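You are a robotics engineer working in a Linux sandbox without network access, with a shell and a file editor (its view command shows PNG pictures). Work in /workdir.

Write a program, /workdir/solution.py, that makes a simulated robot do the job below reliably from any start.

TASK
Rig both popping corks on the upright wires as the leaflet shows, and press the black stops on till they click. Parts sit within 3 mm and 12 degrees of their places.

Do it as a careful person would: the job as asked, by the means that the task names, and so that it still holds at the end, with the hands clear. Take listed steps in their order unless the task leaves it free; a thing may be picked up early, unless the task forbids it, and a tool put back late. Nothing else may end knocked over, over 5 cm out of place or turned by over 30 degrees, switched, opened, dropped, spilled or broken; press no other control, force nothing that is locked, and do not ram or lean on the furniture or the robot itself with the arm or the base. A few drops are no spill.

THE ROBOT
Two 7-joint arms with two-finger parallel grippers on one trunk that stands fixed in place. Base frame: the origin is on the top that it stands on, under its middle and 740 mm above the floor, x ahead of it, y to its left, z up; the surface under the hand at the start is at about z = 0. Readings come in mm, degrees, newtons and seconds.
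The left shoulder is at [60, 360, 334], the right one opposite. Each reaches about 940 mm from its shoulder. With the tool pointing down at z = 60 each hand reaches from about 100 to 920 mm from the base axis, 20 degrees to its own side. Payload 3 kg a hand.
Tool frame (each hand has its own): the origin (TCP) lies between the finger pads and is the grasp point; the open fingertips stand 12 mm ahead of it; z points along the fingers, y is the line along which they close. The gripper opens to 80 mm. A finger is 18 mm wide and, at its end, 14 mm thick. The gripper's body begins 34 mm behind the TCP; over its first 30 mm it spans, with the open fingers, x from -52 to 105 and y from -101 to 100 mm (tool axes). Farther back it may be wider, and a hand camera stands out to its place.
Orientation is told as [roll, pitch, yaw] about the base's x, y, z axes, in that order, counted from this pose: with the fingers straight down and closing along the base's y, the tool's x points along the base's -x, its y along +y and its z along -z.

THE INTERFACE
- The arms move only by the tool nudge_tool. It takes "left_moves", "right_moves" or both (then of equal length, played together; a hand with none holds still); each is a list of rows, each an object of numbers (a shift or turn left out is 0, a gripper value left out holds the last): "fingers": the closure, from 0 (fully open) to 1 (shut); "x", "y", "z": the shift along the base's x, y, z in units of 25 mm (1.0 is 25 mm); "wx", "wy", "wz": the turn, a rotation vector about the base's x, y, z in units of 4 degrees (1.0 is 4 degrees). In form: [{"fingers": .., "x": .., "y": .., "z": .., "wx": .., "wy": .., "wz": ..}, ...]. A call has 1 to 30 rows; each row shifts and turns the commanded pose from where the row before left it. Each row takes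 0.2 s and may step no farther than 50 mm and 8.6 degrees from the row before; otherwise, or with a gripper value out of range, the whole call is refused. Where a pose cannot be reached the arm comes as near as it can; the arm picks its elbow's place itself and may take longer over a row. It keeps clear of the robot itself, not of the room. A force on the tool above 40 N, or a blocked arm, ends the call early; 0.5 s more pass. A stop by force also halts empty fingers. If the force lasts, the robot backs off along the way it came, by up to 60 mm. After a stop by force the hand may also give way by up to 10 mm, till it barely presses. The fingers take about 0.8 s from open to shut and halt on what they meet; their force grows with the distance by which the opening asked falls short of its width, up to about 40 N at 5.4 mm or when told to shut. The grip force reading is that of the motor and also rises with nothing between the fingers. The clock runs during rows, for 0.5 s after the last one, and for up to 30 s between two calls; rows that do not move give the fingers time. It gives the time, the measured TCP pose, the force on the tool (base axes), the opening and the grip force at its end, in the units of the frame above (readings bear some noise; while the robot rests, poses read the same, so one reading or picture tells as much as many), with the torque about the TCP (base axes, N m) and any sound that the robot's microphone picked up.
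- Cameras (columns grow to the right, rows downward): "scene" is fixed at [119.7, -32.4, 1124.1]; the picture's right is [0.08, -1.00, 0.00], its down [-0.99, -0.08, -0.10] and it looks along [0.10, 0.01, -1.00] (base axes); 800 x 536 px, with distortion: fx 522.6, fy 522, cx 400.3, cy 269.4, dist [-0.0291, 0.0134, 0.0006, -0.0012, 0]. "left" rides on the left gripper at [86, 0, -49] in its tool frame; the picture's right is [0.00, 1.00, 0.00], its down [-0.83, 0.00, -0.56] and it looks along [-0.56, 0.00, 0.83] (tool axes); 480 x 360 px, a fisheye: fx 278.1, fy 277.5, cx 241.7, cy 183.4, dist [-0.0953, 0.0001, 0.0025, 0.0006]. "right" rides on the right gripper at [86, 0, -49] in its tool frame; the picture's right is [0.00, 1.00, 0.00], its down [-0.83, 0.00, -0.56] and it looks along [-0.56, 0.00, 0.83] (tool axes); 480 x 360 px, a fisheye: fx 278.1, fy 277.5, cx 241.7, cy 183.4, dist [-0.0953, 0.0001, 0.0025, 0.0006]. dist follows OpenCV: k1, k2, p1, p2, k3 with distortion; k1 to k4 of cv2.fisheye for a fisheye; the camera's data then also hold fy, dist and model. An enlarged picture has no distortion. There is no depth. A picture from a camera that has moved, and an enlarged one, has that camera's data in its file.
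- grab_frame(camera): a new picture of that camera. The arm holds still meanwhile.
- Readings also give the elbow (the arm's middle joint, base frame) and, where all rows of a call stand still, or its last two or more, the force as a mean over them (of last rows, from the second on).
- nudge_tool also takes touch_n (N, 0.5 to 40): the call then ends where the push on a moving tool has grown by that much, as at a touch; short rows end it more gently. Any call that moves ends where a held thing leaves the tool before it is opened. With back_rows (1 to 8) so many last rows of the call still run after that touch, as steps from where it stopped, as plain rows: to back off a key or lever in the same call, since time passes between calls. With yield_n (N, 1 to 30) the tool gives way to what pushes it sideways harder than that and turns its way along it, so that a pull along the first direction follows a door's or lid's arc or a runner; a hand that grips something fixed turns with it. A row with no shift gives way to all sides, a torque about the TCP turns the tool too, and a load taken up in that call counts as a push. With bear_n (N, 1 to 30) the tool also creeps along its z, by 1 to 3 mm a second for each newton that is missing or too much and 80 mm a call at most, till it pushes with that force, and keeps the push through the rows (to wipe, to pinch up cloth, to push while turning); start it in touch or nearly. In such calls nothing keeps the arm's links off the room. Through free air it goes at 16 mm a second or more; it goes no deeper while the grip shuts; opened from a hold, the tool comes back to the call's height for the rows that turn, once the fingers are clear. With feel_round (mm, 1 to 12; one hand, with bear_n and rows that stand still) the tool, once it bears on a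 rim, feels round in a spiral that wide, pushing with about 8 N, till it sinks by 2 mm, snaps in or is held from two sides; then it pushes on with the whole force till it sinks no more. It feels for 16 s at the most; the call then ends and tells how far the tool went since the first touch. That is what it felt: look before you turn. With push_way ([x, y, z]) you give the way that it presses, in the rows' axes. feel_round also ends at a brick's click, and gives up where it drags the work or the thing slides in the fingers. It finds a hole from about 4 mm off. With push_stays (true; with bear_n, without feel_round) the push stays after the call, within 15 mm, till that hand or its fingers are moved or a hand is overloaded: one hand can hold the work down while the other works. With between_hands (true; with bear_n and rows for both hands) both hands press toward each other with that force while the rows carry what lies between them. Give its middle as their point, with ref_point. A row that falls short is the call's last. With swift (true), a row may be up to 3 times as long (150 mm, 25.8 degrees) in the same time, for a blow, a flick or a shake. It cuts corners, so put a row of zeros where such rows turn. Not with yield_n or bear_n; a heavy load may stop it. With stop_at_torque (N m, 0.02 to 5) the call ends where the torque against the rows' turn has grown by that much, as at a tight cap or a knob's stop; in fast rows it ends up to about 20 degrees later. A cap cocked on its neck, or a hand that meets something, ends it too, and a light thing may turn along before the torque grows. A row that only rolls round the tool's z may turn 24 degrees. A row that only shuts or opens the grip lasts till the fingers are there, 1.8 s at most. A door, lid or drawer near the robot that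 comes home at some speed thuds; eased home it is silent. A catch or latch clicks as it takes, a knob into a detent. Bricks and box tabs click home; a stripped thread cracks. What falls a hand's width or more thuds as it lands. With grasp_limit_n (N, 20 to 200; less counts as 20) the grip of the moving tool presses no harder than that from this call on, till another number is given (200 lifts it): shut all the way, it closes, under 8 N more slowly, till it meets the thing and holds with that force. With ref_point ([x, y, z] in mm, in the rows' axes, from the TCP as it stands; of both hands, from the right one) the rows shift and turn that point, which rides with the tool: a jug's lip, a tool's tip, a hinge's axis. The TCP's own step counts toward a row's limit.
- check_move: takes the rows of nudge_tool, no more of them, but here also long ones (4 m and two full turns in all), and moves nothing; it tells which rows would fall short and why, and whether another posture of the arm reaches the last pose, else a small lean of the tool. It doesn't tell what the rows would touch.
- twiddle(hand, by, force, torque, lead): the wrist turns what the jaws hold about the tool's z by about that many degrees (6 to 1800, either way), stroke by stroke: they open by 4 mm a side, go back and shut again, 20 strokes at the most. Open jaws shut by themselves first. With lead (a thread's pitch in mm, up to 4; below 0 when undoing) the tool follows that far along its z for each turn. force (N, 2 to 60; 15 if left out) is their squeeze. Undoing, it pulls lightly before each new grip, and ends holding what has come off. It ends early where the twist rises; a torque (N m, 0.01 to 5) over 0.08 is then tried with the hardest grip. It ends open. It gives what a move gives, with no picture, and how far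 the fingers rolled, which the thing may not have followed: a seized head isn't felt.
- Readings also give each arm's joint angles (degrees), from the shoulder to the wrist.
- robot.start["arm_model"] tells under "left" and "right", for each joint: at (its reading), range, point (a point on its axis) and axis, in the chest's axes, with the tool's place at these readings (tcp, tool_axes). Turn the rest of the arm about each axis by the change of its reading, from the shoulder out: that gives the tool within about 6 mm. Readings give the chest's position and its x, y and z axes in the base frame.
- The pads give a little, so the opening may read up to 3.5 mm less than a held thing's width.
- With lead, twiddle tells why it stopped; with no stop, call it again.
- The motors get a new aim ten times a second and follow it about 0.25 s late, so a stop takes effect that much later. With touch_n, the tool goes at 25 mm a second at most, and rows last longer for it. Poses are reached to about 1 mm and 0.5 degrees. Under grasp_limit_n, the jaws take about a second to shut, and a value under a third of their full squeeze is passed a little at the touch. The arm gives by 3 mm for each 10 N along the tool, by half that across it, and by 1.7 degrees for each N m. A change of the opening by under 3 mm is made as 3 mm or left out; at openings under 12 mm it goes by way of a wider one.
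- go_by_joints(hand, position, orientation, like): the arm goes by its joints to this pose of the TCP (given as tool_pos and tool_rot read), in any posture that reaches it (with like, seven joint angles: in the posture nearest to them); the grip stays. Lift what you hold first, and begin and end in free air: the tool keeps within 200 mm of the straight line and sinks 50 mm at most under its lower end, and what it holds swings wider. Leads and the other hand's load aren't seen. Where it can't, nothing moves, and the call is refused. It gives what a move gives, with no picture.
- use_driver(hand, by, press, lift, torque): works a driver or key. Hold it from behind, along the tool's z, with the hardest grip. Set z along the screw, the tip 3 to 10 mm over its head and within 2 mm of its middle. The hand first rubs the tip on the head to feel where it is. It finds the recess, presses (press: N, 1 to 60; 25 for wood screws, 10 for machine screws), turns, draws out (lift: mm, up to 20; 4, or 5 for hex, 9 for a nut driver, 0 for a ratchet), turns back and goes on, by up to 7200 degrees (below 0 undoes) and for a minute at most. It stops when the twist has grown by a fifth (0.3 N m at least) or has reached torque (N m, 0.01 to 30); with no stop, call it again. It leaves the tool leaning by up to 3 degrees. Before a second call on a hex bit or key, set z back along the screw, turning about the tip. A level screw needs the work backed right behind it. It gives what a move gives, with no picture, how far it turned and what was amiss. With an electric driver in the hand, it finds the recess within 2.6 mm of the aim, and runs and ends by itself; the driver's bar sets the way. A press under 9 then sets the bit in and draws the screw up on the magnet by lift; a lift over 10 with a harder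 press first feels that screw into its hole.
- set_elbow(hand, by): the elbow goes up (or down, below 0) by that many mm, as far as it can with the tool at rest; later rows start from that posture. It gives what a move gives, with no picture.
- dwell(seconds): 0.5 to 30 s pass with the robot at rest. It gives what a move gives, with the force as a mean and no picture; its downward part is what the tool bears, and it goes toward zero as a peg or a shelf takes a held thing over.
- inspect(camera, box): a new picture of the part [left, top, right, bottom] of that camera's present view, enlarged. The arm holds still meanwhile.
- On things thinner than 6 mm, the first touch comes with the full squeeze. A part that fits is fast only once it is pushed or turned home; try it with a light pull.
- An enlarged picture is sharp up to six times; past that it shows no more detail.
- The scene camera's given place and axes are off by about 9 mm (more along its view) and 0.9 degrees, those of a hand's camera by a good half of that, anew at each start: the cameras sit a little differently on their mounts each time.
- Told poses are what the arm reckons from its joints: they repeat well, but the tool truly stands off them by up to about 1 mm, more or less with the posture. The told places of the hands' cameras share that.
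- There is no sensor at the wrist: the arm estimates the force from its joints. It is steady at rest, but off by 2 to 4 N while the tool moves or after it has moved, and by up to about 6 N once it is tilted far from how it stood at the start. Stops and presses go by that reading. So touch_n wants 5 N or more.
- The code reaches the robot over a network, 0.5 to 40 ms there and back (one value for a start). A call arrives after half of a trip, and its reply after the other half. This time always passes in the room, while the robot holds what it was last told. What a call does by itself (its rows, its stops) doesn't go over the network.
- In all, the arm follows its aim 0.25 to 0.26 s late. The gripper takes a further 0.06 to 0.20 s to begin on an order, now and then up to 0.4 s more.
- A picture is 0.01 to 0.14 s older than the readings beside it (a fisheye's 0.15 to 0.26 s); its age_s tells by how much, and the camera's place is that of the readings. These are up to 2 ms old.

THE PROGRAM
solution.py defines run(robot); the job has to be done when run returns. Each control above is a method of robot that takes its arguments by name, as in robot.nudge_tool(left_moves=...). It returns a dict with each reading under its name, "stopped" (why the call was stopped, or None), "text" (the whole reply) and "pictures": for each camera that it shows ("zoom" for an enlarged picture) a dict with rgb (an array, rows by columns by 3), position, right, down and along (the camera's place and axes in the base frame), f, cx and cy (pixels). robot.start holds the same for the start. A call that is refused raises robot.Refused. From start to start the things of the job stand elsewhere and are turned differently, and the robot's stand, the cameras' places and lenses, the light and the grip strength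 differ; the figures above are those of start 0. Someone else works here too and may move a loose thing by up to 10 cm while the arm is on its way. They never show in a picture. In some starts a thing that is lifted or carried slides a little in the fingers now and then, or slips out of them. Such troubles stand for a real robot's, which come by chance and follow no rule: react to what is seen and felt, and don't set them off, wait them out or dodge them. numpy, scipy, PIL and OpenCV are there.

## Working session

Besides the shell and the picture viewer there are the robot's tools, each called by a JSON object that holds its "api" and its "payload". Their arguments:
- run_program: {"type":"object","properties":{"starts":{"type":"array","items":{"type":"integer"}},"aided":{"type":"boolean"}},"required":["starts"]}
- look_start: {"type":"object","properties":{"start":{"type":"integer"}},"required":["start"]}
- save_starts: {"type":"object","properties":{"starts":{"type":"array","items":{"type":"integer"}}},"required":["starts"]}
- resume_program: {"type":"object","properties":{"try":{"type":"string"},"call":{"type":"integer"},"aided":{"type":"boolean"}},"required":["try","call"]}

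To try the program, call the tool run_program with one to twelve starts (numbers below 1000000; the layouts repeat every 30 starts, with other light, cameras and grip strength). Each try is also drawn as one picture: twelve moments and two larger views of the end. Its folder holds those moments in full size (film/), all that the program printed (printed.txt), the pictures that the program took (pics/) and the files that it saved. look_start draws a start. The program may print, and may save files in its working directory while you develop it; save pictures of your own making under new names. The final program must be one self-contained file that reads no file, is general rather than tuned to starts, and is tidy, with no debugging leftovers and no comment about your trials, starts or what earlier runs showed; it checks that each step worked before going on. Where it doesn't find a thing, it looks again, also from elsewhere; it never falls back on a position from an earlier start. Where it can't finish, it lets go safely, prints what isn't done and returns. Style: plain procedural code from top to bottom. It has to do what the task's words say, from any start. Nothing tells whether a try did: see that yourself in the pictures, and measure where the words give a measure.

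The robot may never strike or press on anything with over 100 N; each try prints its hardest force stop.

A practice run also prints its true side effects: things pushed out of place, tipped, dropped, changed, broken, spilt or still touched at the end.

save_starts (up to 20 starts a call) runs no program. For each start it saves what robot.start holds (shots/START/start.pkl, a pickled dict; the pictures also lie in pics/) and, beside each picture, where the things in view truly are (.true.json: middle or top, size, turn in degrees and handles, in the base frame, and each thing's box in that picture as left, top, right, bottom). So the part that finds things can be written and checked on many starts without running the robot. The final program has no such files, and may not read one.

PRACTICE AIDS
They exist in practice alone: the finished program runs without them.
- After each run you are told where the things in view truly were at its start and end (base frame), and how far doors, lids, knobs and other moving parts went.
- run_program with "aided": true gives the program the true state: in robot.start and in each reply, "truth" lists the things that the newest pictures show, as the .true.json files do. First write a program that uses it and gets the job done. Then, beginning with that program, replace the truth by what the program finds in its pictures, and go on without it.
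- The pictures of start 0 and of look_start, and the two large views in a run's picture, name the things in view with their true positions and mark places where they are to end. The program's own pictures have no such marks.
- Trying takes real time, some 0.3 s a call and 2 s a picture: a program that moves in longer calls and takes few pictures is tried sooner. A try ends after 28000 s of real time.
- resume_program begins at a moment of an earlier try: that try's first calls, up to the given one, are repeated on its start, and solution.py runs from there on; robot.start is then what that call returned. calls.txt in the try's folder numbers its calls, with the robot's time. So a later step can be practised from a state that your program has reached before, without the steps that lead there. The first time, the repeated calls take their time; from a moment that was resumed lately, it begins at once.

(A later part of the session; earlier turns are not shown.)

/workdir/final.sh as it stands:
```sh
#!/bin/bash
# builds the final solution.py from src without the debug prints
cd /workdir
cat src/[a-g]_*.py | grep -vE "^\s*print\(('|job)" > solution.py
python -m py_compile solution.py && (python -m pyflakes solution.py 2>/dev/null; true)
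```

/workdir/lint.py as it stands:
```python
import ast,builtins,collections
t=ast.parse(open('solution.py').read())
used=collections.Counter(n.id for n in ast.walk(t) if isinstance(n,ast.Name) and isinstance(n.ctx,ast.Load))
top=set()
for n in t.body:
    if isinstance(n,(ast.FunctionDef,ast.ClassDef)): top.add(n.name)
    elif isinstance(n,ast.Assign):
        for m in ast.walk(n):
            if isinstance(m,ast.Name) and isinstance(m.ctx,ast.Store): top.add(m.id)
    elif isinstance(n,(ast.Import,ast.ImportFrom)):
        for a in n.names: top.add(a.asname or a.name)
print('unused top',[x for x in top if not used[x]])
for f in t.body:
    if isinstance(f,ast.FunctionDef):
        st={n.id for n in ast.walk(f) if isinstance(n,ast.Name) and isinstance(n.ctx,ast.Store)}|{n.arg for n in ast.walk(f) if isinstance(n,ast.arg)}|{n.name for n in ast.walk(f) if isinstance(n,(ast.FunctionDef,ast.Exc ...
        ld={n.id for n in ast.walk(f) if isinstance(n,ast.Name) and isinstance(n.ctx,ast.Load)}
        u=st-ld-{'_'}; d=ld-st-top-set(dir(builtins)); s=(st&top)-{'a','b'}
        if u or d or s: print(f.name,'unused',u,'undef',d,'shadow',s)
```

```bash
cd /workdir; grep -E "v6[89]\]|v70\]|v10[4-7]\]" runs/039_start1142/log.txt | sed 's/  */ /g' | cut -c1-330; awk '$4=="inspect"{n++} n==70{print} n>70{exit}' runs/039_start1142/calls.txt | tr '\n' ';'
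```

```text
[266 v68] glance right {red bead [498.05 -40.65 7. ] [ 0. -0. 1.] 1.23} {red bead [497.83 -40.1 7. ] [ 0. -0. 1.] 1.22}
[273 v68] grasp {[ 499.37 -41.39 15.71 -220. 21. ] -2 14 25.40 {red bead [-4.99 -0. 7.41] [ 0.36 -0. -0.93] 1.22 True} True 3.88 8.86 24.12 left [-0.27 0.23 0.93]} 170.00
[279 v69] hover {red bead [497.3 -40.37 7.08] [-0. -0. 1.] 1.20}
[282 v69] approach [-0.03 -0.24 -0.51] None
[283 v69] grip 12.90 (-0.40 -0.70 1.30)
[284 v69] STOPPED carry pick stopped in row 6 (left hand): the force on the tool passed its limit at 40 N (the readings are from after the (483.30 -30.00 68.90)
[284 v69] Making room: the arm was stopped on its way (stopped in row 6 (left hand): the force on the tool passed its limit at 40 N (the readings are from after the stop); the commanded pose is now the measured one).
[285 v70] held [ -4.9 6.82 159. ] still (1.27 [ -4.54 7.19 158.77]) slid (1.29 [ -4.01 6.9 158.43]) 
[288 v70] set down [ 280. 0. 15.86 -135. 21. ] 250.00
[298 v70] let go None
[311 v70] hemmed None
[311 v70] ===== orange cork
[484 v104] glance right {black stop [ 290.57 -398.85 6.45] [ 0.97 0.23 -0. ] 0.75} {black stop [ 290.6 -399.17 6.44] [0.98 0.21 0. ] 0.85}
[489 v104] grasp {[ 287.67 -399.81 15.71 12.36 21. ] 0 12.90 24.18 {black stop [-6.12 -0. 7.57] [-0.93 -0. -0.36] 0.85 True} True 6.18 1.26 4.78 right [0.35 0.08 0.93]} 110.00
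[492 v105] hover {black stop [ 290.79 -400.07 6.44] [0.97 0.23 0. ] 0.92}
[495 v105] approach [-0.47 -0.25 -0.11] None
[496 v105] grip 12.00 (-0.60 -0.30 1.00)
[498 v106] held [ -6.56 7.29 -111.09] still (0.64 [ -6.56 7.33 -111.25]) slid (0.66 [ -6.55 7.68 -105.66]) 
[499 v106] REFUSED thread 9 right hand would fall short: row 5, 8 (row 5: the arm would meet the robot's body; short by 11.0 mm and 0.0 degrees; another posture of the arm reaches the last pose)
[500 v106] way 225.00 -68.75 250.00
[514 v106] The black stop: the arm was stopped on its way (None).
[515 v107] held [ -6.56 7.33 -111.25] still (0.59 [ -6.59 7.34 -111.23]) slid (0.70 [ -6.74 7.47 -110.16]) 
[517 v107] set down [280. -80. 16.2 135. 21. ] 170.00
[528 v107] let go None
270 333.4 s inspect;271 335.9 s nudge_tool;272 337.0 s nudge_tool;273 338.1 s nudge_tool;274 340.2 s nudge_tool;275 341.1 s nudge_tool;276 342.6 s nudge_tool;
```

```bash
cd /workdir && ls && ./final.sh && python lint.py; wc solution.py; ls runs | tail -20
```

```text
__pycache__
body.py
c1.py
dv.py
e1.py
e2.py
e3.py
e4.py
e5.py
e6.py
final.sh
k1.py
lay.py
lg.sh
lint.py
mont.py
off.py
old
pics
res.sh
runs
shots
solution.py
solution_031.py.bak
solution_036.py.bak
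solution_037.py.bak
src
src_023
src_030
src_037
st.sh
start0
sub.py
sv.py
t1.py
t10.py
t11.py
t12.py
t13.py
t14.py
t15.py
t16.py
t17.py
t18.py
t19.py
t2.py
t20.py
t21.py
t22.py
t23.py
t24.py
t25.py
t26.py
t27.py
t28.py
t29.py
t3.py
t30.py
t31.py
t32.py
t33.py
t34.py
t35.py
t36.py
t37.py
t38.py
t39.py
t4.py
t40.py
t41.py
t42.py
t43.py
t44.py
t45.py
t46.py
t47.py
t5.py
t6.py
t7.py
t8.py
t9.py
tab.py
v
x1.py
x2.py
xlib.py
unused top ['run']
on_level unused set() undef set() shadow {'z'}
gaps unused set() undef set() shadow {'y', 'x', 'z'}
tall_solids unused set() undef set() shadow {'y'}
all_solids unused set() undef set() shadow {'y', 'x'}
plan_view unused set() undef set() shadow {'y', 'x', 'z'}
best_rectangle unused set() undef set() shadow {'y', 'x'}
hand_balls unused set() undef set() shadow {'y', 'x', 'z'}
grasp_of unused set() undef set() shadow {'x', 'z'}
ways_to_thread unused set() undef set() shadow {'z'}
ways_to_set_down unused set() undef set() shadow {'y', 'x'}
survey unused set() undef set() shadow {'y', 'x'}
find_stand unused set() undef set() shadow {'y', 'x'}
next_aim unused set() undef set() shadow {'y', 'x'}
 1589  9260 72684 solution.py
036_start632
036_start743
036_start856
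037_start1005
037_start1023
037_start1112
037_start1234
037_start1346
037_start1451
037_start1579
037_start1680
037_start1708
037_start1822
037_start1944
037_start2058
038_start1112
039_start1112
039_start1142
039_start1172
039_start1202
```

```bash
cd /workdir && sed -n 1,420p solution.py
```

```text
"""Rig both popping corks on the upright wires, in the order that the leaflet shows.

Lengths are in mm and angles in degrees, in the base frame. A tool pose is [x, y, z, yaw, pitch]:
the jaws always close along a level line. A part's pose is its middle and its axis (foot to top).
"""
import itertools

import cv2
import numpy as np
from scipy.optimize import least_squares
from scipy.spatial.transform import Rotation

SIDE = {'left': 1, 'right': -1}
OTHER = {'left': 'right', 'right': 'left'}
UP = np.array([0., 0., 1.])
FINGERS_DOWN = np.diag([-1., 1., -1.])
CIRCLE = np.array([[np.cos(a), np.sin(a), 0.] for a in np.radians(range(0, 360, 10))])

# The hand camera as told, in tool axes: its place, and its right, down and along as columns.
CAMERA_AT = np.array([86., 0., -49.])
CAMERA_AXES = np.array([[0, 1, 0], [-.8273, 0, -.5618], [-.5618, 0, .8273]]).T

job = {}  # all that is known about the robot and the table during one run


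class Setback(Exception):
    """A step didn't go as planned, and may be tried anew."""


class Impasse(Exception):
    """The job can't go on."""


# ---------------------------------------------------------------- geometry

def unit(v):
    return v / np.linalg.norm(v, axis=-1, keepdims=True)


def heading(yaw):
    """The level unit vector at this angle from the base's x."""
    return np.array([np.cos(np.radians(yaw)), np.sin(np.radians(yaw)), 0.])


def bearing(v):
    return np.degrees(np.arctan2(v[1], v[0]))


def turned(yaw, pitch=0.):
    """The matrix that pitches about y and then yaws about z."""
    (c, s, _), (cp, sp, _) = heading(yaw), heading(pitch)
    return np.array([[c * cp, -s, c * sp], [s * cp, c, s * sp], [-sp, 0., cp]])


def axes_along(axis):
    """Some set of axes whose third is this one."""
    side = unit(np.cross(axis, [.3, .5, .8]))
    return np.column_stack([side, np.cross(axis, side), axis])


def tool_axes(pose):
    return turned(pose[3], pose[4]) @ FINGERS_DOWN


def shifted(pose, by):
    return np.r_[pose[:3] + by, pose[3:]]


def near(pose, other):
    return np.abs(pose - other).max() < 3


def between(start, end, step, turn):
    """Evenly spaced poses that lead from start to end, the end included."""
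    change = end - start
    count = int(np.ceil(max(np.linalg.norm(change[:3]) / step, np.linalg.norm(change[3:]) / turn, 1)))
    return [start + change * k / count for k in range(1, count + 1)]


def along_path(start, poses, step, turn):
    return [p for a, b in zip([start, *poses], poses) for p in between(a, b, step, turn)]


# ---------------------------------------------------------------- moving

def measured(hand):
    """The tool's place and axes by the last readings."""
    reply = job['reply']
    axes = Rotation.from_euler('xyz', reply[hand + '_tool_rot'], degrees=True).as_matrix() @ FINGERS_DOWN
    return np.array(reply[hand + '_tool_pos'], float), axes


def grip_width(hand):
    return job['reply'][hand + '_grip_width']


def adopt_measured(hand):
    """Take the measured pose as the commanded one, as the robot does after a stop."""
    arm = job[hand]
    place, axes = measured(hand)
    yaw = bearing(axes[:, 1]) - 90
    yaw += 360 * round((arm['pose'][3] - yaw) / 360)
    pitch = np.degrees(np.arctan2(axes[2, 0], -axes[2, 2]))
    arm['pose'], arm['axes'] = np.r_[place, yaw, pitch], axes


def rows_for(hand, poses):
    rows, place, axes = [], job[hand]['pose'][:3], job[hand]['axes']
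    for pose in poses:
        turn = Rotation.from_matrix(tool_axes(pose) @ axes.T).as_rotvec(degrees=True)
        rows.append(dict(zip(('x', 'y', 'z', 'wx', 'wy', 'wz'), np.r_[(pose[:3] - place) / 25, turn / 4].tolist())))
        place, axes = pose[:3], tool_axes(pose)
    return rows


def move(hand, poses, step=20, width=None, **options):
    """Go through the poses, with a rest at each so as to cut no corner. Gives False where the robot stopped.

    High over the table the hand goes fast, and lower down by this step a row.
    """
    arm, steps = job[hand], []
    for pose in along_path(arm['pose'], np.repeat(poses, 2, axis=0), 40, 8) + [poses[-1]]:
        steps += between(steps[-1] if steps else arm['pose'], pose, step, 5) if pose[2] < 280 else [pose]
    for first in range(0, len(steps), 30):
        rows = rows_for(hand, steps[first:first + 30])
        if width is not None:
            rows[0]['fingers'] = 1 - width / 80
        job['reply'] = job['robot'].nudge_tool(**{hand + '_moves': rows}, **options)
        arm['pose'] = steps[first + len(rows) - 1]
        arm['axes'] = tool_axes(arm['pose'])
        place, axes = measured(hand)
        short = np.linalg.norm(place - arm['pose'][:3]) > 12 or np.abs(axes - arm['axes']).max() > .1
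        if job['reply']['stopped'] or short:
            adopt_measured(hand)
            return False
    return True


def set_jaws(hand, width):
    job['reply'] = job['robot'].nudge_tool(**{hand + '_moves': [{'fingers': 1 - width / 80}]})


# ---------------------------------------------------------------- pictures

def camera_of(view, mount=None):
    """Place and axes of the view's camera. A mount shifts the told camera and turns it about the TCP."""
    mount = job[view['hand']]['mount'] if mount is None else mount
    axes = view['axes'] @ Rotation.from_rotvec(mount[3:], degrees=True).as_matrix()
    return view['place'] + axes @ (CAMERA_AT + mount[:3]), axes @ CAMERA_AXES


def project(view, points):
    eye, axes = view['camera']
    seen = (points - eye) @ axes
    return seen[..., :2] / np.maximum(seen[..., 2:], 1.) * view['f'] + view['centre']


def rays_of(view, pixels):
    axes = view['camera'][1]
    return (np.asarray(pixels) - view['centre']) / view['f'] @ axes[:, :2].T + axes[:, 2]


def on_level(view, pixels, z):
    """Where the rays of these pixels meet the level z."""
    eye, rays = view['camera'][0], rays_of(view, pixels)
    return eye + rays * (z - eye[2]) / rays[..., 2:]


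def tones_of(rgb, cast):
    """The logarithms of red over green, of green over blue and of the brightness, less the camera's cast."""
    mix = np.array([[1, -1, 0], [0, 1, -1], [.3, .4, .3]])
    return cv2.transform(np.log(np.float32(8) + rgb), mix) - np.float32(cast)


def look(hand, point, radius):
    """An enlarged picture of what lies within the radius of the point."""
    place, axes = measured(hand)
    eye, camera = camera_of({'hand': hand, 'place': place, 'axes': axes})
    seen = (point - eye) @ camera
    half = max(radius * np.linalg.norm(seen) / seen[2] ** 2, .14)
    ends = seen[:2] / seen[2] + [[-half, 0], [half, 0]]
    lens = job[hand]['lens']
    matrix = np.array([[lens['f'], 0, lens['cx']], [0, lens['fy'], lens['cy']], [0, 0, 1]])
    (left, row), (right, _) = cv2.fisheye.distortPoints(ends[None], matrix, np.array(lens['dist']))[0]
    height, width = lens['rgb'].shape[:2]
    left, row = np.clip(left, 0, width - 40), np.clip(row, 10, height - 10)
    box = [int(left), int(row) - 10, int(np.clip(right, left + 40, width)), int(row) + 10]
    picture = job['robot'].inspect(camera=hand, box=box)['pictures']['zoom']
    axes = np.column_stack([picture['right'], picture['down'], picture['along']]) @ CAMERA_AXES.T
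    view = {'hand': hand, 'axes': axes, 'place': picture['position'] - axes @ CAMERA_AT + job[hand]['camera_shift'],
            'tones': tones_of(picture['rgb'], job[hand]['cast']), 'width': grip_width(hand),
            'f': picture['f'], 'centre': np.array([picture['cx'], picture['cy']])}
    view['camera'] = camera_of(view)
    return view


def viewpoint(point, distance, yaw, pitch):
    """The tool pose whose camera looks straight at the point from this distance."""
    pose = np.array([0., 0., 0., yaw, pitch])
    return shifted(pose, point - tool_axes(pose) @ (CAMERA_AT + distance * CAMERA_AXES[:, 2]))


def begin(robot):
    job.clear()
    job.update(robot=robot, reply=robot.start, tried=[], dead_ends=0, grasp=None, wires=[],
               chest=np.array(robot.start['chest position'], float))
    for hand in SIDE:
        place, axes = measured(hand)
        lens = robot.start['pictures'][hand]
        job[hand] = {'pose': np.zeros(5), 'mount': np.zeros(6), 'cast': np.zeros(3), 'lens': lens,
                     'wire_offset': np.zeros(3),
                     'camera_shift': place + axes @ CAMERA_AT - lens['position'],
                     'model': {name: np.array(value) for name, value in robot.start['arm_model'][hand].items()}}
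        adopt_measured(hand)


# ---------------------------------------------------------------- fitting shapes to edges
# A model takes a view and some numbers and gives pixels on the shape's edges, their normals and weights.

EDGE_CHANNELS = np.array([[1.8, 1.8, 0], [.6, -.6, 0], [0, 0, .8]])  # colour counts more than shade


def edge_strength(view, pixels, normals, blur):
    """From 0 to 1: how strongly the colour changes along the normals, and not across them."""
    slopes = view.setdefault('slopes', {})
    if blur not in slopes:
        smooth = cv2.GaussianBlur(cv2.transform(view['tones'], EDGE_CHANNELS), (0, 0), blur)
        slopes[blur] = [cv2.Sobel(smooth, -1, dx, 1 - dx, scale=blur * .31) for dx in (1, 0)]
    gx, gy = (cv2.remap(slope, pixels.astype(np.float32), None, cv2.INTER_LINEAR) for slope in slopes[blur])
    nx, ny = normals.astype(np.float32).T[..., None]
    along, across = (np.sqrt(np.einsum('ijk,ijk->ij', g, g)) for g in (gx * nx + gy * ny, gy * nx - gx * ny))
    clear = np.maximum(along - across, 0) * view.get('contrast', 1)
    return clear ** 1.5 / (clear ** 1.5 + .1)


def normals_of(steps):
    return unit(steps)[:, ::-1] * [1, -1]


def joined(edges):
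    return tuple(np.concatenate(column) for column in zip(*edges))


def line_edges(view, starts, ends, count):
    a, b = project(view, np.array(starts)), project(view, np.array(ends))
    pixels = (a[:, None] + (b - a)[:, None] * np.linspace(0, 1, count)[:, None]).reshape(-1, 2)
    return pixels, np.repeat(normals_of(b - a), count, axis=0), np.ones(len(pixels))


def ring_edges(view, points, weights):
    pixels = project(view, points)
    return pixels, normals_of(np.roll(pixels, 1, 0) - np.roll(pixels, -1, 0)), weights


def outline_edges(view, points, count):
    """The outline of the convex body that these points span."""
    pixels = project(view, points)
    middle = pixels.mean(0)
    corners = pixels[cv2.convexHull(pixels.astype(np.float32), returnPoints=False)[:, 0]] - middle
    normals = normals_of(np.roll(corners, -1, 0) - corners)
    angles = np.linspace(0, 2 * np.pi, count, endpoint=False)
    rays = np.column_stack([np.cos(angles), np.sin(angles)])
    nearness = rays @ normals.T / (normals * corners).sum(1)
    return middle + rays / nearness.max(1)[:, None], normals[nearness.argmax(1)], np.ones(count)


def match_of(strength, weights):
    """About 1 for a whole outline and 0 for none; the lesser edges add to it or take from it."""
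    return .5 + (np.minimum(strength / .6, .85 + strength * .2) - .5) @ weights / (weights == 1).sum()


def best_shift(view, edges, reach):
    """The match at the best shift of the edges in the picture, up to reach pixels, and that shift."""
    pixels, normals, weights = (column[edges[2] > 0] for column in edges)
    step = max(2, round(reach / 12))
    ticks = np.arange(-round(reach / step), round(reach / step) + 1) * step
    shifts = np.stack(np.meshgrid(ticks, ticks), -1).reshape(-1, 2)
    scores = match_of(edge_strength(view, pixels + shifts[:, None], normals, step * .6), weights)
    return scores.max(), shifts[scores.argmax()]


def match(views, model, numbers):
    """The match of the model in the worst of the views."""
    edges = [model(view, numbers) for view in views]
    return min(match_of(edge_strength(view, p[None], n, 1.2)[0], w) for view, (p, n, w) in zip(views, edges))


def refine(views, model, guess, spread, shifts, reach):
    """Pull the model onto the nearest edges. The spread tells how far each number may be from its guess."""
    change, ones = np.zeros(len(guess)), np.eye(len(guess))
    for stage, span in enumerate(np.geomspace(reach, 2, 5)):
        numbers, offsets = guess + change * spread, np.linspace(-span, span, 33)
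        slopes, misses, trust = [], [], []
        for view, shift in zip(views, shifts):
            pixels, normals, weights = model(view, numbers)
            shift = shift * (stage == 0)
            strength = edge_strength(view, pixels + shift + offsets[:, None, None] * normals, normals, 1.2)
            misses.append(normals @ shift + offsets[(strength * (1 - .2 * (offsets[:, None] / span) ** 2)).argmax(0)])
            trust.append(weights * strength.max(0) ** 2 / 2)
            nudged = np.array([model(view, numbers + nudge * spread / 100)[0] for nudge in ones])
            slopes.append(((nudged - pixels) * normals).sum(-1) * 100)
        slopes, misses, trust = np.hstack(slopes), np.hstack(misses), np.hstack(trust)
        left = 0
        for _ in range(4):
            weighed = slopes * trust / (1 + (4 * left / span) ** 2)
            step = np.linalg.solve(weighed @ slopes.T + ones, weighed @ misses - change)
            left = misses - step @ slopes
        change += step
    return guess + change * spread


def fit(views, model, guesses, reach, tries=3):
    """Seek the model within reach pixels of the guesses, which are pairs of numbers and their spreads.

    Gives pairs of match and numbers, the best first.
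    """
    sought = []
    for guess, spread in np.array(guesses, float):
        scores, shifts = zip(*(best_shift(view, model(view, guess), reach) for view in views))
        sought.append((sum(scores), guess, spread, shifts))
    sought.sort(key=lambda entry: -entry[0])
    results = [refine(views, model, *entry[1:], 4 + reach / 10) for entry in sought[:tries]]
    return sorted(((match(views, model, numbers), numbers) for numbers in results), key=lambda entry: -entry[0])


# ---------------------------------------------------------------- the things of the job

def barrel(*half):
    return [(-along, radius) for along, radius in half[::-1]] + list(half)


def part_kind(profile, hole, colour, tilt=90, grip=0, **more):
    """A part is a body of revolution. Its profile has pairs of height over its middle and radius.

    Its rings are the edges inside its outline: height, radius and the end that they face (0: the side).
    tilt is that of its axis when it lies, and grip the height over its middle at which it is held.
    """
    half = -profile[0][0]
    return {'profile': np.array(profile, float), 'half': half, 'radius': max(radius for _, radius in profile),
            'rings': [(-half, hole, -1)] + more.pop('rings', [(half, hole, 1)]), 'colour': colour,
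            'tilt': tilt, 'grip': grip, 'either_way': profile == barrel(*profile[len(profile) // 2:]), **more}


BEAD = barrel((4, 7), (6, 6.3), (7, 4.8))
KINDS = {
    'egg weight': part_kind(barrel((7.5, 7.5), (9.8, 6.8), (11, 5.2)), 3.4, 'grey'),
    'brass bead': part_kind(barrel((3.5, 6.7), (5.5, 6.1), (6.5, 4.7)), 3.4, 'brass'),
    'red bead': part_kind(BEAD, 3.4, 'red'),
    'blue bead': part_kind(BEAD, 3.4, 'blue'),
    'orange cork': part_kind([(-33, 9.5), (-26, 12.5), (-10.5, 17.6), (2, 19.5), (13, 20.4), (24, 20.4), (33, 19.6)],
                             4, 'orange', tilt=82, grip=19, rings=[(-10.7, 17.6, 0), (33, 19.6, 1), (29, 2.8, 1)]),
    'green cork': part_kind([(-33, 9.3), (-26, 15), (-10, 19), (2, 19.3), (14, 18.4), (25, 15), (33, 9.1)],
                            4, 'green', grip=2, rings=[(-9.8, 19, 0), (33, 9.1, 1), (33, 2.7, 1)]),
    'black stop': part_kind([(-11, 5.4), (-10, 6.45), (3.4, 6.45), (6.5, 3.7)], 3.4, 'grey', grip=-3,
                            rings=[(-.1, 6.45, 0)], knob=np.array([(8.7, 2.4), (9.4, 3.15), (10.4, 3.15), (11, 2.5)])),
}

# The leaflet's steps, each with what goes on the wire by the orange dot and on the wire by the green dot.
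CORKS = ('orange cork', 'green cork')
STEPS = [('egg weight', 'egg weight'), ('brass bead', 'brass bead'), CORKS,
         ('red bead', 'blue bead'), ('black stop', 'black stop')]

# Colours by the logarithms of red over green (a) and of green over blue (b).
COLOURS = {
    'red': lambda a, b: (a > .5) & (b < .15),
    'orange': lambda a, b: (a > .38) & (b > .15),
    'green': lambda a, b: (a < -.15) & (b > .45),
    'blue': lambda a, b: (b < -.35) & (a < .1),
    'brass': lambda a, b: (b - a > .33) & (a > -.15),
    'grey': lambda a, b: (np.abs(a + b) < .17) & (np.abs(a - b) < .15),
}

STAND_TOP, COLLAR_TOP, WIRE_TOP, WIRE_RADIUS, STOP_DEPTH, BOARD_TOP = 22, 50, 192, 1.5, 10, 10
STAND_HALF, BOARD_HALF, LEAFLET_HALF = np.array([35, 85]), np.array([100, 75]), 210
WIRES_ON_STAND = np.array([[0, 50, 0], [0, -50, 0]])
DOTS_ON_STAND = WIRES_ON_STAND + [-23, 0, STAND_TOP]


def placed(thing, points):
    """Points of a thing that stands at [x, y, yaw], in the base frame."""
    return np.array(points) @ turned(thing[2]).T + [thing[0], thing[1], 0]


def covers(thing, half, point):
    return (np.abs((point - placed(thing, [0, 0, 0])) @ turned(thing[2]))[:2] < half).all()


def support_under(point):
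    if covers(job['stand'], STAND_HALF + 2, point):
        return STAND_TOP
    return BOARD_TOP * any(covers(board, BOARD_HALF + 3, point) for board in job['boards'])


def surface(part, profile):
    """Rings of points on the part, one for each pair of the profile."""
    return part['middle'] + (profile[:, None, :1] * UP + profile[:, None, 1:] * CIRCLE) @ axes_along(part['axis']).T


def upright(part):
    return abs(part['axis'][2]) > .7


def on_wire(wire, kind):
    """The part of this kind where it is to end, as the next on the wire."""
    foot = WIRE_TOP - STOP_DEPTH if kind == 'black stop' else stack_top(wire)
    return {'kind': kind, 'middle': wire['foot'] + UP * (foot + KINDS[kind]['half']), 'axis': UP}


def stack_top(wire):
    return COLLAR_TOP + sum(2 * KINDS[part['kind']]['half'] for part in wire['parts'])


# ---------------------------------------------------------------- what is in the way

def solid(middle, half, axes=np.eye(3), radius=0):
    """A box whose edges along its third axis are padded by the radius; a cylinder is a padded line."""
    return np.r_[middle, half, radius, axes.ravel()]


def rod(start, end, radius):
```

```bash
cd /workdir && sed -n 420,830p solution.py
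```

```text
def rod(start, end, radius):
    start, end = np.array(start, float), np.array(end, float)
    return solid((start + end) / 2, [0, 0, np.linalg.norm(end - start) / 2], axes_along(unit(end - start)), radius)


def block(thing, half, top, at=(0, 0)):
    return solid(placed(thing, [*at, top / 2]), [*half, top / 2], turned(thing[2]))


def part_solid(part):
    kind = KINDS[part['kind']]
    return solid(part['middle'], [0, 0, kind['half']], axes_along(part['axis']), kind['radius'])


def gaps(points, solids):
    """How far each point is from the nearest of the solids."""
    solids = np.array(solids)
    axes = solids[:, 7:].reshape(-1, 3, 3)
    local = (points @ axes[:, :, k].T - (solids[:, :3] * axes[:, :, k]).sum(1) for k in range(3))
    x, y, z = (np.maximum(np.abs(along) - half, 0) for along, half in zip(local, solids[:, 3:6].T))
    return np.sqrt((np.maximum(np.sqrt(x * x + y * y) - solids[:, 6], 0) ** 2 + z * z).min(-1))


def tall_solids():
    """The robot's fixed parts, the leaflet, and the stand with what is on it."""
    solids = [rod([0, 0, 0], [0, 0, 90], 52), solid([-25, 0, 97], [105, 28, 14]), rod([0, 0, 100], [-230, 0, 800], 25)]
    for y in (360, -360):
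        solids += [solid([-12, y, 8], [82, 94, 8]), solid([-25, y, 35], [70, 83, 35]), rod([60, y, 0], [60, y, 70], 74),
                   rod([60, y, 70], [60, y, 334], 68), rod([60, y - 130, 325], [60, y + 130, 325], 75)]
    leaflet, stand = job['leaflet'], job['stand']
    leaning = turned(leaflet[2], 27)
    solids += [solid(placed(leaflet, [0, 0, 0]) + leaning @ [57, 0, 150], [60, LEAFLET_HALF + 5, 150], leaning),
               block(leaflet, (35, LEAFLET_HALF + 5), 268, (165, 0)),
               block(stand, STAND_HALF, STAND_TOP), block(stand, (11, 106), 9)]
    for wire in job['wires']:
        solids += [rod(wire['foot'], wire['foot'] + UP * COLLAR_TOP, 10), *map(part_solid, wire['parts'])]
    return solids


def all_solids(but=None):
    """All that the hand has to keep clear of, the table first, but for one part or wire."""
    solids = [solid([0, 0, -50], [2000, 2000, 50])] + tall_solids()
    solids += [rod(wire['foot'], wire['foot'] + UP * WIRE_TOP, 3) for wire in job['wires'] if wire is not but]
    solids += [part_solid(part) for part in job['parts'] if part is not but]
    for board in job['boards']:
        solids.append(block(board, BOARD_HALF, BOARD_TOP))
        solids += [block(board, (1.5 + 2 * (x != 0), 1.5), 18, (x, y)) for x in (-68, 0, 68) for y in (-40, 40)]
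    return solids


def hidden(eye, point, margin):
    """Whether a tall thing comes within the margin of the line of sight."""
    return gaps(point + np.arange(0, 250, 4)[:, None] * unit(eye - point), tall_solids()).min() < margin


# ---------------------------------------------------------------- finding things in pictures

LEAST_MATCH, FAINT_MATCH = .53, .6


def score_of(part):
    return part['score']


def has_colour(tones, colour):
    return COLOURS[colour](tones[..., 0], tones[..., 1])


def tones_at(view, points):
    return cv2.remap(view['tones'], project(view, points).astype(np.float32), None, cv2.INTER_LINEAR)


def scale_at(view, point):
    """Pixels per mm."""
    eye, axes = view['camera']
    return view['f'] / ((point - eye) @ axes[:, 2])


def middle_of(view):
    return np.array(view['tones'].shape[1::-1]) / 2


def depth_in(view, points):
    """How many pixels inside the picture's border the points are."""
    return (middle_of(view) - np.abs(project(view, points) - middle_of(view))).min(-1)


def spots(view, colour, radius):
    """The pixels at the middles of patches of this colour that have about this radius in pixels."""
    patches = has_colour(cv2.GaussianBlur(view['tones'], (0, 0), 1), colour).astype(np.float32)
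    share = cv2.GaussianBlur(patches, (0, 0), radius * .7) - cv2.GaussianBlur(patches, (0, 0), radius * 2)
    highest = cv2.dilate(share, np.ones((2 * int(radius * 1.5) + 1,) * 2, np.uint8))
    return cv2.connectedComponentsWithStats(((share > .22) & (share == highest)).astype(np.uint8))[3][1:]


def glints(view, scale):
    """The pixels of small bright spots amid grey: they give away a grey part that lies on a knot of the wood."""
    light, grey = view['tones'][..., 2], has_colour(view['tones'], 'grey').astype(np.float32)
    bright = cv2.GaussianBlur(light, (0, 0), scale) - cv2.GaussianBlur(light, (0, 0), 6 * scale) > .25
    amid_grey = cv2.GaussianBlur(grey, (0, 0), 8 * scale) > .45
    return cv2.connectedComponentsWithStats((bright & amid_grey).astype(np.uint8))[3][1:]


def part_edges(view, part):
    kind = KINDS[part['kind']]
    edges, rings = [outline_edges(view, surface(part, kind['profile']).reshape(-1, 3), 60)], np.array(kind['rings'])
    if 'knob' in kind:
        pixels, normals, weights = outline_edges(view, surface(part, kind['knob']).reshape(-1, 3), 15)
        edges.append((pixels, normals, weights * (part['axis'] @ unit(view['camera'][0] - part['middle']) > -.75)))
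    for points, end in zip(surface(part, rings[:, :2]), rings[:, 2]):
        outward = end * part['axis'] if end else unit(points - points.mean(0))
        facing = (outward * unit(view['camera'][0] - points)).sum(1)
        edges.append(ring_edges(view, points, np.clip(facing * 2 - .3, 0, .6)))
    return joined(edges)


def held_edges(view, part):
    """The edges of a part in the fingers, but for those that the pads cover."""
    pixels, normals, weights = part_edges(view, part)
    points = view['camera'][0] + rays_of(view, pixels) * view['f'] / scale_at(view, part['middle'])
    return pixels, normals, weights * (np.abs((points - view['place']) @ view['axes'][:, 1]) < view['width'] / 2 - .4)


def colour_share(view, part):
    """The share of the part's visible, coloured surface that the view shows in its colour."""
    kind = KINDS[part['kind']]
    profile = kind['profile'][kind['profile'][:, 0] > -9]
    points = surface(part, profile * [1, .8])
    nearer = (points - points.mean((0, 1))) @ unit(view['camera'][0] - part['middle']) > 0
    return (has_colour(tones_at(view, points), kind['colour']) & nearer).sum() / nearer.sum()


def best_part(view, part_of, guesses, reach, tries=3):
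    """Fit a part within reach mm of the guesses; part_of turns the numbers into a part."""
    reach *= scale_at(view, part_of(np.array(guesses[0][0], float))['middle'])
    found = []
    for score, numbers in fit([view], lambda v, n: part_edges(v, part_of(n)), guesses, reach, tries):
        part = part_of(numbers)
        found.append(dict(part, score=score * min(1, .2 + colour_share(view, part) / .75)))
    return max(found, key=score_of)


def faint_stops(view, point, reach):
    """Fits, at raised contrast, of lying stops whose knobs glint near the point. They never count for much."""
    def part_of(numbers):
        return {'kind': 'black stop', 'middle': numbers[:3], 'axis': heading(numbers[3])}

    for pixel in glints(view, scale_at(view, point)):
        knob = on_level(view, pixel, KINDS['black stop']['radius'] + 1)
        if np.linalg.norm(knob - point) < reach + 10 and not support_under(knob):
            guesses = [([*(knob - UP - 9 * heading(yaw)), yaw], [2, 2, .3, 10]) for yaw in range(0, 360, 15)]
            found = best_part(dict(view, contrast=2.5), part_of, guesses, 2)
            yield dict(found, score=min(found['score'], FAINT_MATCH + found['score'] / 100))


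def resting_part(view, kind, point, reach, turn, known=None):
    """The best fit of a part that stands or lies near the point; turn is the step in which yaws are tried."""
    def part_of(numbers):
        return {'kind': kind, 'middle': numbers[:3], 'axis': turned(*numbers[3:])[:, 2]}

    def guess(height, yaw, tilt):
        place = on_level(view, pixel, support_under(on_level(view, pixel, height + BOARD_TOP / 2)) + height)
        if tilt in (0, 180):
            return [*place, 0, tilt], [reach, reach, .3, .01, .01]
        ends = [support_under(place + end * (shape['half'] + 3) * heading(yaw)) for end in (1, -1)]
        may_lean = ends[0] != ends[1] or kind in CORKS
        return [*place, yaw, tilt], [reach, reach, 2.5 if may_lean else .3, turn, 7 if may_lean else .5]

    shape, pixel = KINDS[kind], project(view, point)
    yaws = list(range(0, 180 if shape['either_way'] else 360, turn))
    guesses = [guess(shape['half'], 0, tilt) for tilt in ((0, 180) if kind == 'orange cork' else (0,))]
    guesses += [guess(shape['radius'] - (90 - shape['tilt']) * .4, yaw, shape['tilt']) for yaw in yaws]
    found = best_part(view, part_of, guesses, reach)
    if kind == 'black stop' and found['score'] < FAINT_MATCH:
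        found = max([found, *faint_stops(view, point, reach)], key=score_of)
    if known is None or upright(known):
        return found
    # From some sides a lying bead looks the same along and across: there, what is known of it counts.
    tilt = np.degrees(np.arccos(known['axis'][2]))
    as_known = guess(shape['radius'], bearing(known['axis']), tilt if abs(tilt - 90) > 4 else 90)
    same = best_part(view, part_of, [as_known], reach)
    return same if same['score'] > found['score'] - .08 * ('checked' in known) else found


def look_alikes(colour):
    """The kinds of this colour of which a part is still loose."""
    return [kind for kind in KINDS if KINDS[kind]['colour'] == colour and still_loose(kind)]


def parts_in(view):
    """All that may be a loose part in a wide view."""
    found, scale = [], scale_at(view, on_level(view, middle_of(view), 0))
    for colour in COLOURS:
        kinds = look_alikes(colour)
        if not kinds:
            continue
        radius = KINDS[kinds[0]]['radius']
        for pixel in [*spots(view, colour, radius * scale), *(glints(view, scale) if colour == 'grey' else [])]:
            point = on_level(view, pixel, radius + support_under(on_level(view, pixel, radius)))
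            in_sight = depth_in(view, point) > radius * scale and not hidden(view['camera'][0], point, 3)
            if in_sight and abs(point[1]) < 620:
                found += [resting_part(view, kind, point, 4 + radius * .8, 20) for kind in kinds]
    return [part for part in found if part['score'] > LEAST_MATCH]


def still_loose(kind):
    """How many parts of the kind aren't on a wire yet."""
    rigged = [part['kind'] for wire in job['wires'] for part in wire['parts']]
    return sum(step.count(kind) for step in STEPS) - rigged.count(kind)


def apart(part, other):
    """Whether two finds can be two parts."""
    return gaps(part['middle'], [part_solid(other)]) > min(KINDS[part['kind']]['radius'], 8) - 1


def note_parts(found):
    """Keep the best find at each place as the loose parts, the best first."""
    job['parts'] = []
    for part in sorted(found, key=score_of, reverse=True):
        if all(apart(part, other) for other in job['parts']):
            job['parts'].append(part)


def plan_view(views, z):
    """The level z from above, in cells of 2 mm: their places, and 1 or -1 where they differ from the table or don't."""
    x, y = np.meshgrid(np.arange(-40, 760, 2.), np.arange(-660, 660, 2.), indexing='ij')
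    points = np.dstack([x, y, np.full_like(x, z)])
    warmth, deepest = np.full(x.shape, np.nan), np.full(x.shape, 2.)
    for view in views:
        depth = depth_in(view, points)
        warmth = np.where(depth > deepest, tones_at(view, points)[..., :2].sum(-1), warmth)
        deepest = np.maximum(depth, deepest)
    return points, np.nan_to_num(np.clip((warmth + .15) * 20, -1, 1)).astype(np.float32)


def best_rectangle(points, cells, half, yaws, allowed, open_back=False):
    """The [x, y, yaw] of the rectangle that has the most marked cells inside its rim and the fewest outside."""
    ticks = np.arange(-1 - np.hypot(*half + 16) // 2, 2 + np.hypot(*half + 16) // 2) * 2
    x, y = np.meshgrid(ticks, ticks, indexing='ij')
    best = (-1, None)
    for yaw in yaws:
        local = np.dstack([x, y]) @ turned(yaw)[:2, :2]
        inside = (half - np.abs(local)).min(-1)
        stencil = np.clip(inside, -1, 1) * (np.abs(inside) < 14) * ~(open_back & (local[..., 0] > 0))
        scores = cv2.filter2D(cells, -1, stencil / np.abs(stencil).sum(), borderType=cv2.BORDER_CONSTANT) * allowed
        if scores.max() > best[0]:
            best = scores.max(), np.r_[points.reshape(-1, 3)[scores.argmax(), :2], yaw]
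    return best


def note_furniture(views):
    """Find the leaflet, by the middle of its lower edge, and the peg boards."""
    points, cells = plan_view(views, 0)
    beyond = points[..., 0] > job['stand'][0] + 100
    score, leaflet = best_rectangle(points, cells, np.array([30, LEAFLET_HALF]), range(-25, 26), beyond, open_back=True)
    if score < .3:
        raise Setback("the leaflet wasn't found")
    job['leaflet'], job['boards'] = np.r_[placed(leaflet, [-30, 0, 0])[:2], leaflet[2]], []
    points, cells = plan_view(views, BOARD_TOP)
    allowed = gaps(points, tall_solids()) > 60
    for _ in range(2):
        _, board = best_rectangle(points, cells, BOARD_HALF, range(-90, 90, 6), allowed)
        distance = np.linalg.norm(points[..., :2] - board[:2], axis=-1)
        score, board = best_rectangle(points, cells, BOARD_HALF, board[2] + np.arange(-4, 5), distance < 12)
        if score > .5:
            job['boards'].append(board)
        allowed &= distance > 130


# ---------------------------------------------------------------- planning moves

TRAVEL_HEIGHTS, LOOSE_TOP, HOVER, OVER_TIP = (110, 170, 250, 330), 76, 60, 18
GRASP_PITCHES = (-25, -12, 0, 7, 14, 21, 30, 40, 46, 50, 54, 70)
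FINE_PITCHES = np.arange(-24, 70, 1.5)  # for a part in a narrow gap
GRASP_SKEWS = (0, 6, 12, 22, 33, 45, 57, 68, 78, 84, 90)
MOST_SLACK = 8  # the forearm's balls have a margin of 12
JOINT_MARGINS = np.array([6, 6, 6, 3, 6, 6, 6])

# Balls that cover the hand with a margin, as x, y, z in tool axes and radius: its body, what sticks out
# of that, its flange, and the camera on its stalk. The camera's line of sight to the fingers has its own.
HAND_BALLS = ([(0, y, z, 26) for y in range(-84, 85, 21) for z in (-54, -73, -92)]
              + [(x, y, z, 12) for x in (-30, -43) for y in (-10, 10) for z in (-54, -67, -80)]
              + [(x, y, -129, 29) for x in (-12, 12) for y in (-67, 67)]
              + [(0, 0, -95, 36)] + [(0, 0, z, 51) for z in range(-135, -256, -24)]
              + [(93, 0, -73, 24), (72, 0, -83, 13), (57, 0, -89, 13), (42, 0, -95, 13)])
SIGHT_BALLS = [(78, 0, -44, 6), (63, 0, -35, 6), (48, 0, -26, 6), (34, 0, -18, 5)]


def hand_balls(narrow, wide, held=None):
    """The balls of the hand, of its fingers anywhere between two openings, and of what they hold."""
    fingers = [(x, y, z, 4) for x in (-5, 5) for y in np.linspace(narrow / 2 + 4, wide / 2 + 10.5, 4) for z in (4, -4)]
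    fingers += [(0, wide / 2 + 9, -14, 11), (0, wide / 2 + 16, -27, 11)]
    balls = [HAND_BALLS, fingers, np.array(fingers) * [1, -1, 1, 1]]
    if held:
        inside = surface(held, KINDS[held['kind']]['profile'] * [.9, 1] - [0, 3.5])[:, ::6].reshape(-1, 3)
        balls.append(np.column_stack([inside, np.full(len(inside), 1.)]))
    return np.concatenate(balls)


def clearance(poses, balls, solids):
    points = np.array([pose[:3] + balls[:, :3] @ tool_axes(pose).T for pose in poses])
    return (gaps(points, solids) - balls[:, 3]).min()


def links(hand, angles):
    """A point on each joint's axis, these axes, and the tool's place and axes at the joint angles."""
    model = job[hand]['model']
    turns = Rotation.from_rotvec(model['axis'] * (angles - model['at'])[:, None], degrees=True).as_matrix()
    spin, offset, points, axes = np.eye(3), job['chest'], [], []
    for point, axis, turn in zip(model['point'], model['axis'], turns):
        points.append(spin @ point + offset)
        axes.append(spin @ axis)
        spin = spin @ turn
        offset = points[-1] - spin @ point
    return np.array(points), np.array(axes), spin @ model['tcp'] + offset, spin @ model['tool_axes'].T


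def forearm_balls(hand, points, axes):
    """The balls of the forearm, whose last motor sticks out toward the other arm, and of the wrist."""
    line, inward = np.linspace(points[3], points[5], 7), -SIDE[hand] * axes[5]
    wrist = points[5] + (points[6] - points[5] - axes[6] * (axes[6] @ (points[6] - points[5]))) / 2
    middles = np.r_[line, line[4:] + 45 * inward, line[5:] + 80 * inward, [wrist]]
    return np.column_stack([middles, [85, 80, 75, 70, 62, 60, 62, 64, 62, 64, 60, 62, 64]])


def resting_arm(hand):
    """The parked arm, with the margin by which the robot keeps the other one from it."""
    points, joints, place, axes = links(hand, job[hand]['rest'])
    shoulder, elbow, wrist = points[[0, 3, 5]]
    return [rod(shoulder * [1, 1, 0], shoulder, 90), rod(shoulder - 130 * joints[1], shoulder + 130 * joints[1], 100),
            rod(shoulder, elbow, 100), rod(elbow, wrist, 90), rod(place - 320 * axes[:, 2], place, 120)]


def follow(hand, state, poses, balls, solids, slack=0):
    """The state, a pose and joint angles, after the way through the poses; None if that way isn't free.

    The arm is taken to move its joints as little as it can, as the robot does. The slack is how much
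    of its margin the forearm may use up.
    """
    angles, solids, forearm = state[1], solids + resting_arm(OTHER[hand]), []
    if clearance(along_path(state[0], poses, 12, 3), balls, solids) < 0:
        return None
    low, high = job[hand]['model']['range'].T
    low, high = np.minimum(low + JOINT_MARGINS, angles - 1), np.maximum(high - JOINT_MARGINS, angles + 1)
    for pose in along_path(state[0], poses, 25, 5):
        for most in (25, 2):
            points, axes, place, frame = links(hand, angles)
            error = np.r_[(pose[:3] - place) / 1000, np.cross(frame.T, tool_axes(pose).T).sum(0) / 2]
            jacobian = np.r_[np.cross(axes, place - points).T / 1000, axes.T]
            change = np.degrees(jacobian.T @ np.linalg.solve(jacobian @ jacobian.T + 1e-5 * np.eye(6), error))
            angles = angles + change
            if np.abs(change).max() > most or (angles < low).any() or (angles > high).any():
                return None
        forearm.append(forearm_balls(hand, points, axes))
    forearm = np.concatenate(forearm)
    return (poses[-1], angles) if (gaps(forearm[:, :3], solids) > forearm[:, 3] - slack).all() else None


def state_of(hand):
    return job[hand]['pose'], np.array(job['reply'][hand + '_joint angles'])


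def reachable(hand, poses):
    """Whether the robot's own check, which knows its body, lets the hand go through the poses."""
    steps = along_path(job[hand]['pose'], poses, 300, 40)[:30]
    return 'would fall short' not in job['robot'].check_move(**{hand + '_moves': rows_for(hand, steps)})['text']


def raised(pose, height=TRAVEL_HEIGHTS[-1]):
    return np.r_[pose[:2], max(pose[2], height), pose[3:]]


def route(start, goal, height=TRAVEL_HEIGHTS[-1]):
    return [raised(start, height), raised(goal, height), goal]


def free_way(hand, state, poses, balls, solids):
    """The lowest free way to the first of the poses and on through the others, and the state after it.

    It goes up, across and down, and crosses over the height of any loose part. Both are None if there is none.
    """
    if clearance(along_path(poses[0], poses, 12, 3), balls, solids) >= 0:
        for height in TRAVEL_HEIGHTS:
            way = route(state[0], poses[0], height) + poses[1:]
            if clearance(between(*way[:2], 25, 5), balls, solids + [solid([0, 0, 0], [2000, 2000, LOOSE_TOP])]) > 12:
                after = state
                for leg, slack in ((way[:1], MOST_SLACK), (way[1:2], -8), (way[2:], 0)):
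                    after = after and follow(hand, after, leg, balls, solids, slack)
                if after:
                    return way, after
    return None, None


def backed(pose, by):
    return shifted(pose, -by * tool_axes(pose)[:, 2])


def in_tool(pose, part):
    """The part in tool axes, once the jaws have centred it and turned it square to them."""
    axes = tool_axes(pose)
    middle, axis = (part['middle'] - pose[:3]) @ axes, part['axis'] @ axes
    square = np.array([0, 1, 0] if abs(axis[1]) > .7 else [1, 0, 1])
    return dict(part, middle=middle * [1, 0, 1], axis=unit(axis * square))


def carried(place, axes, held):
    return dict(held, middle=place + axes @ held['middle'], axis=axes @ held['axis'])


def fingertip_drop(pitch):
```

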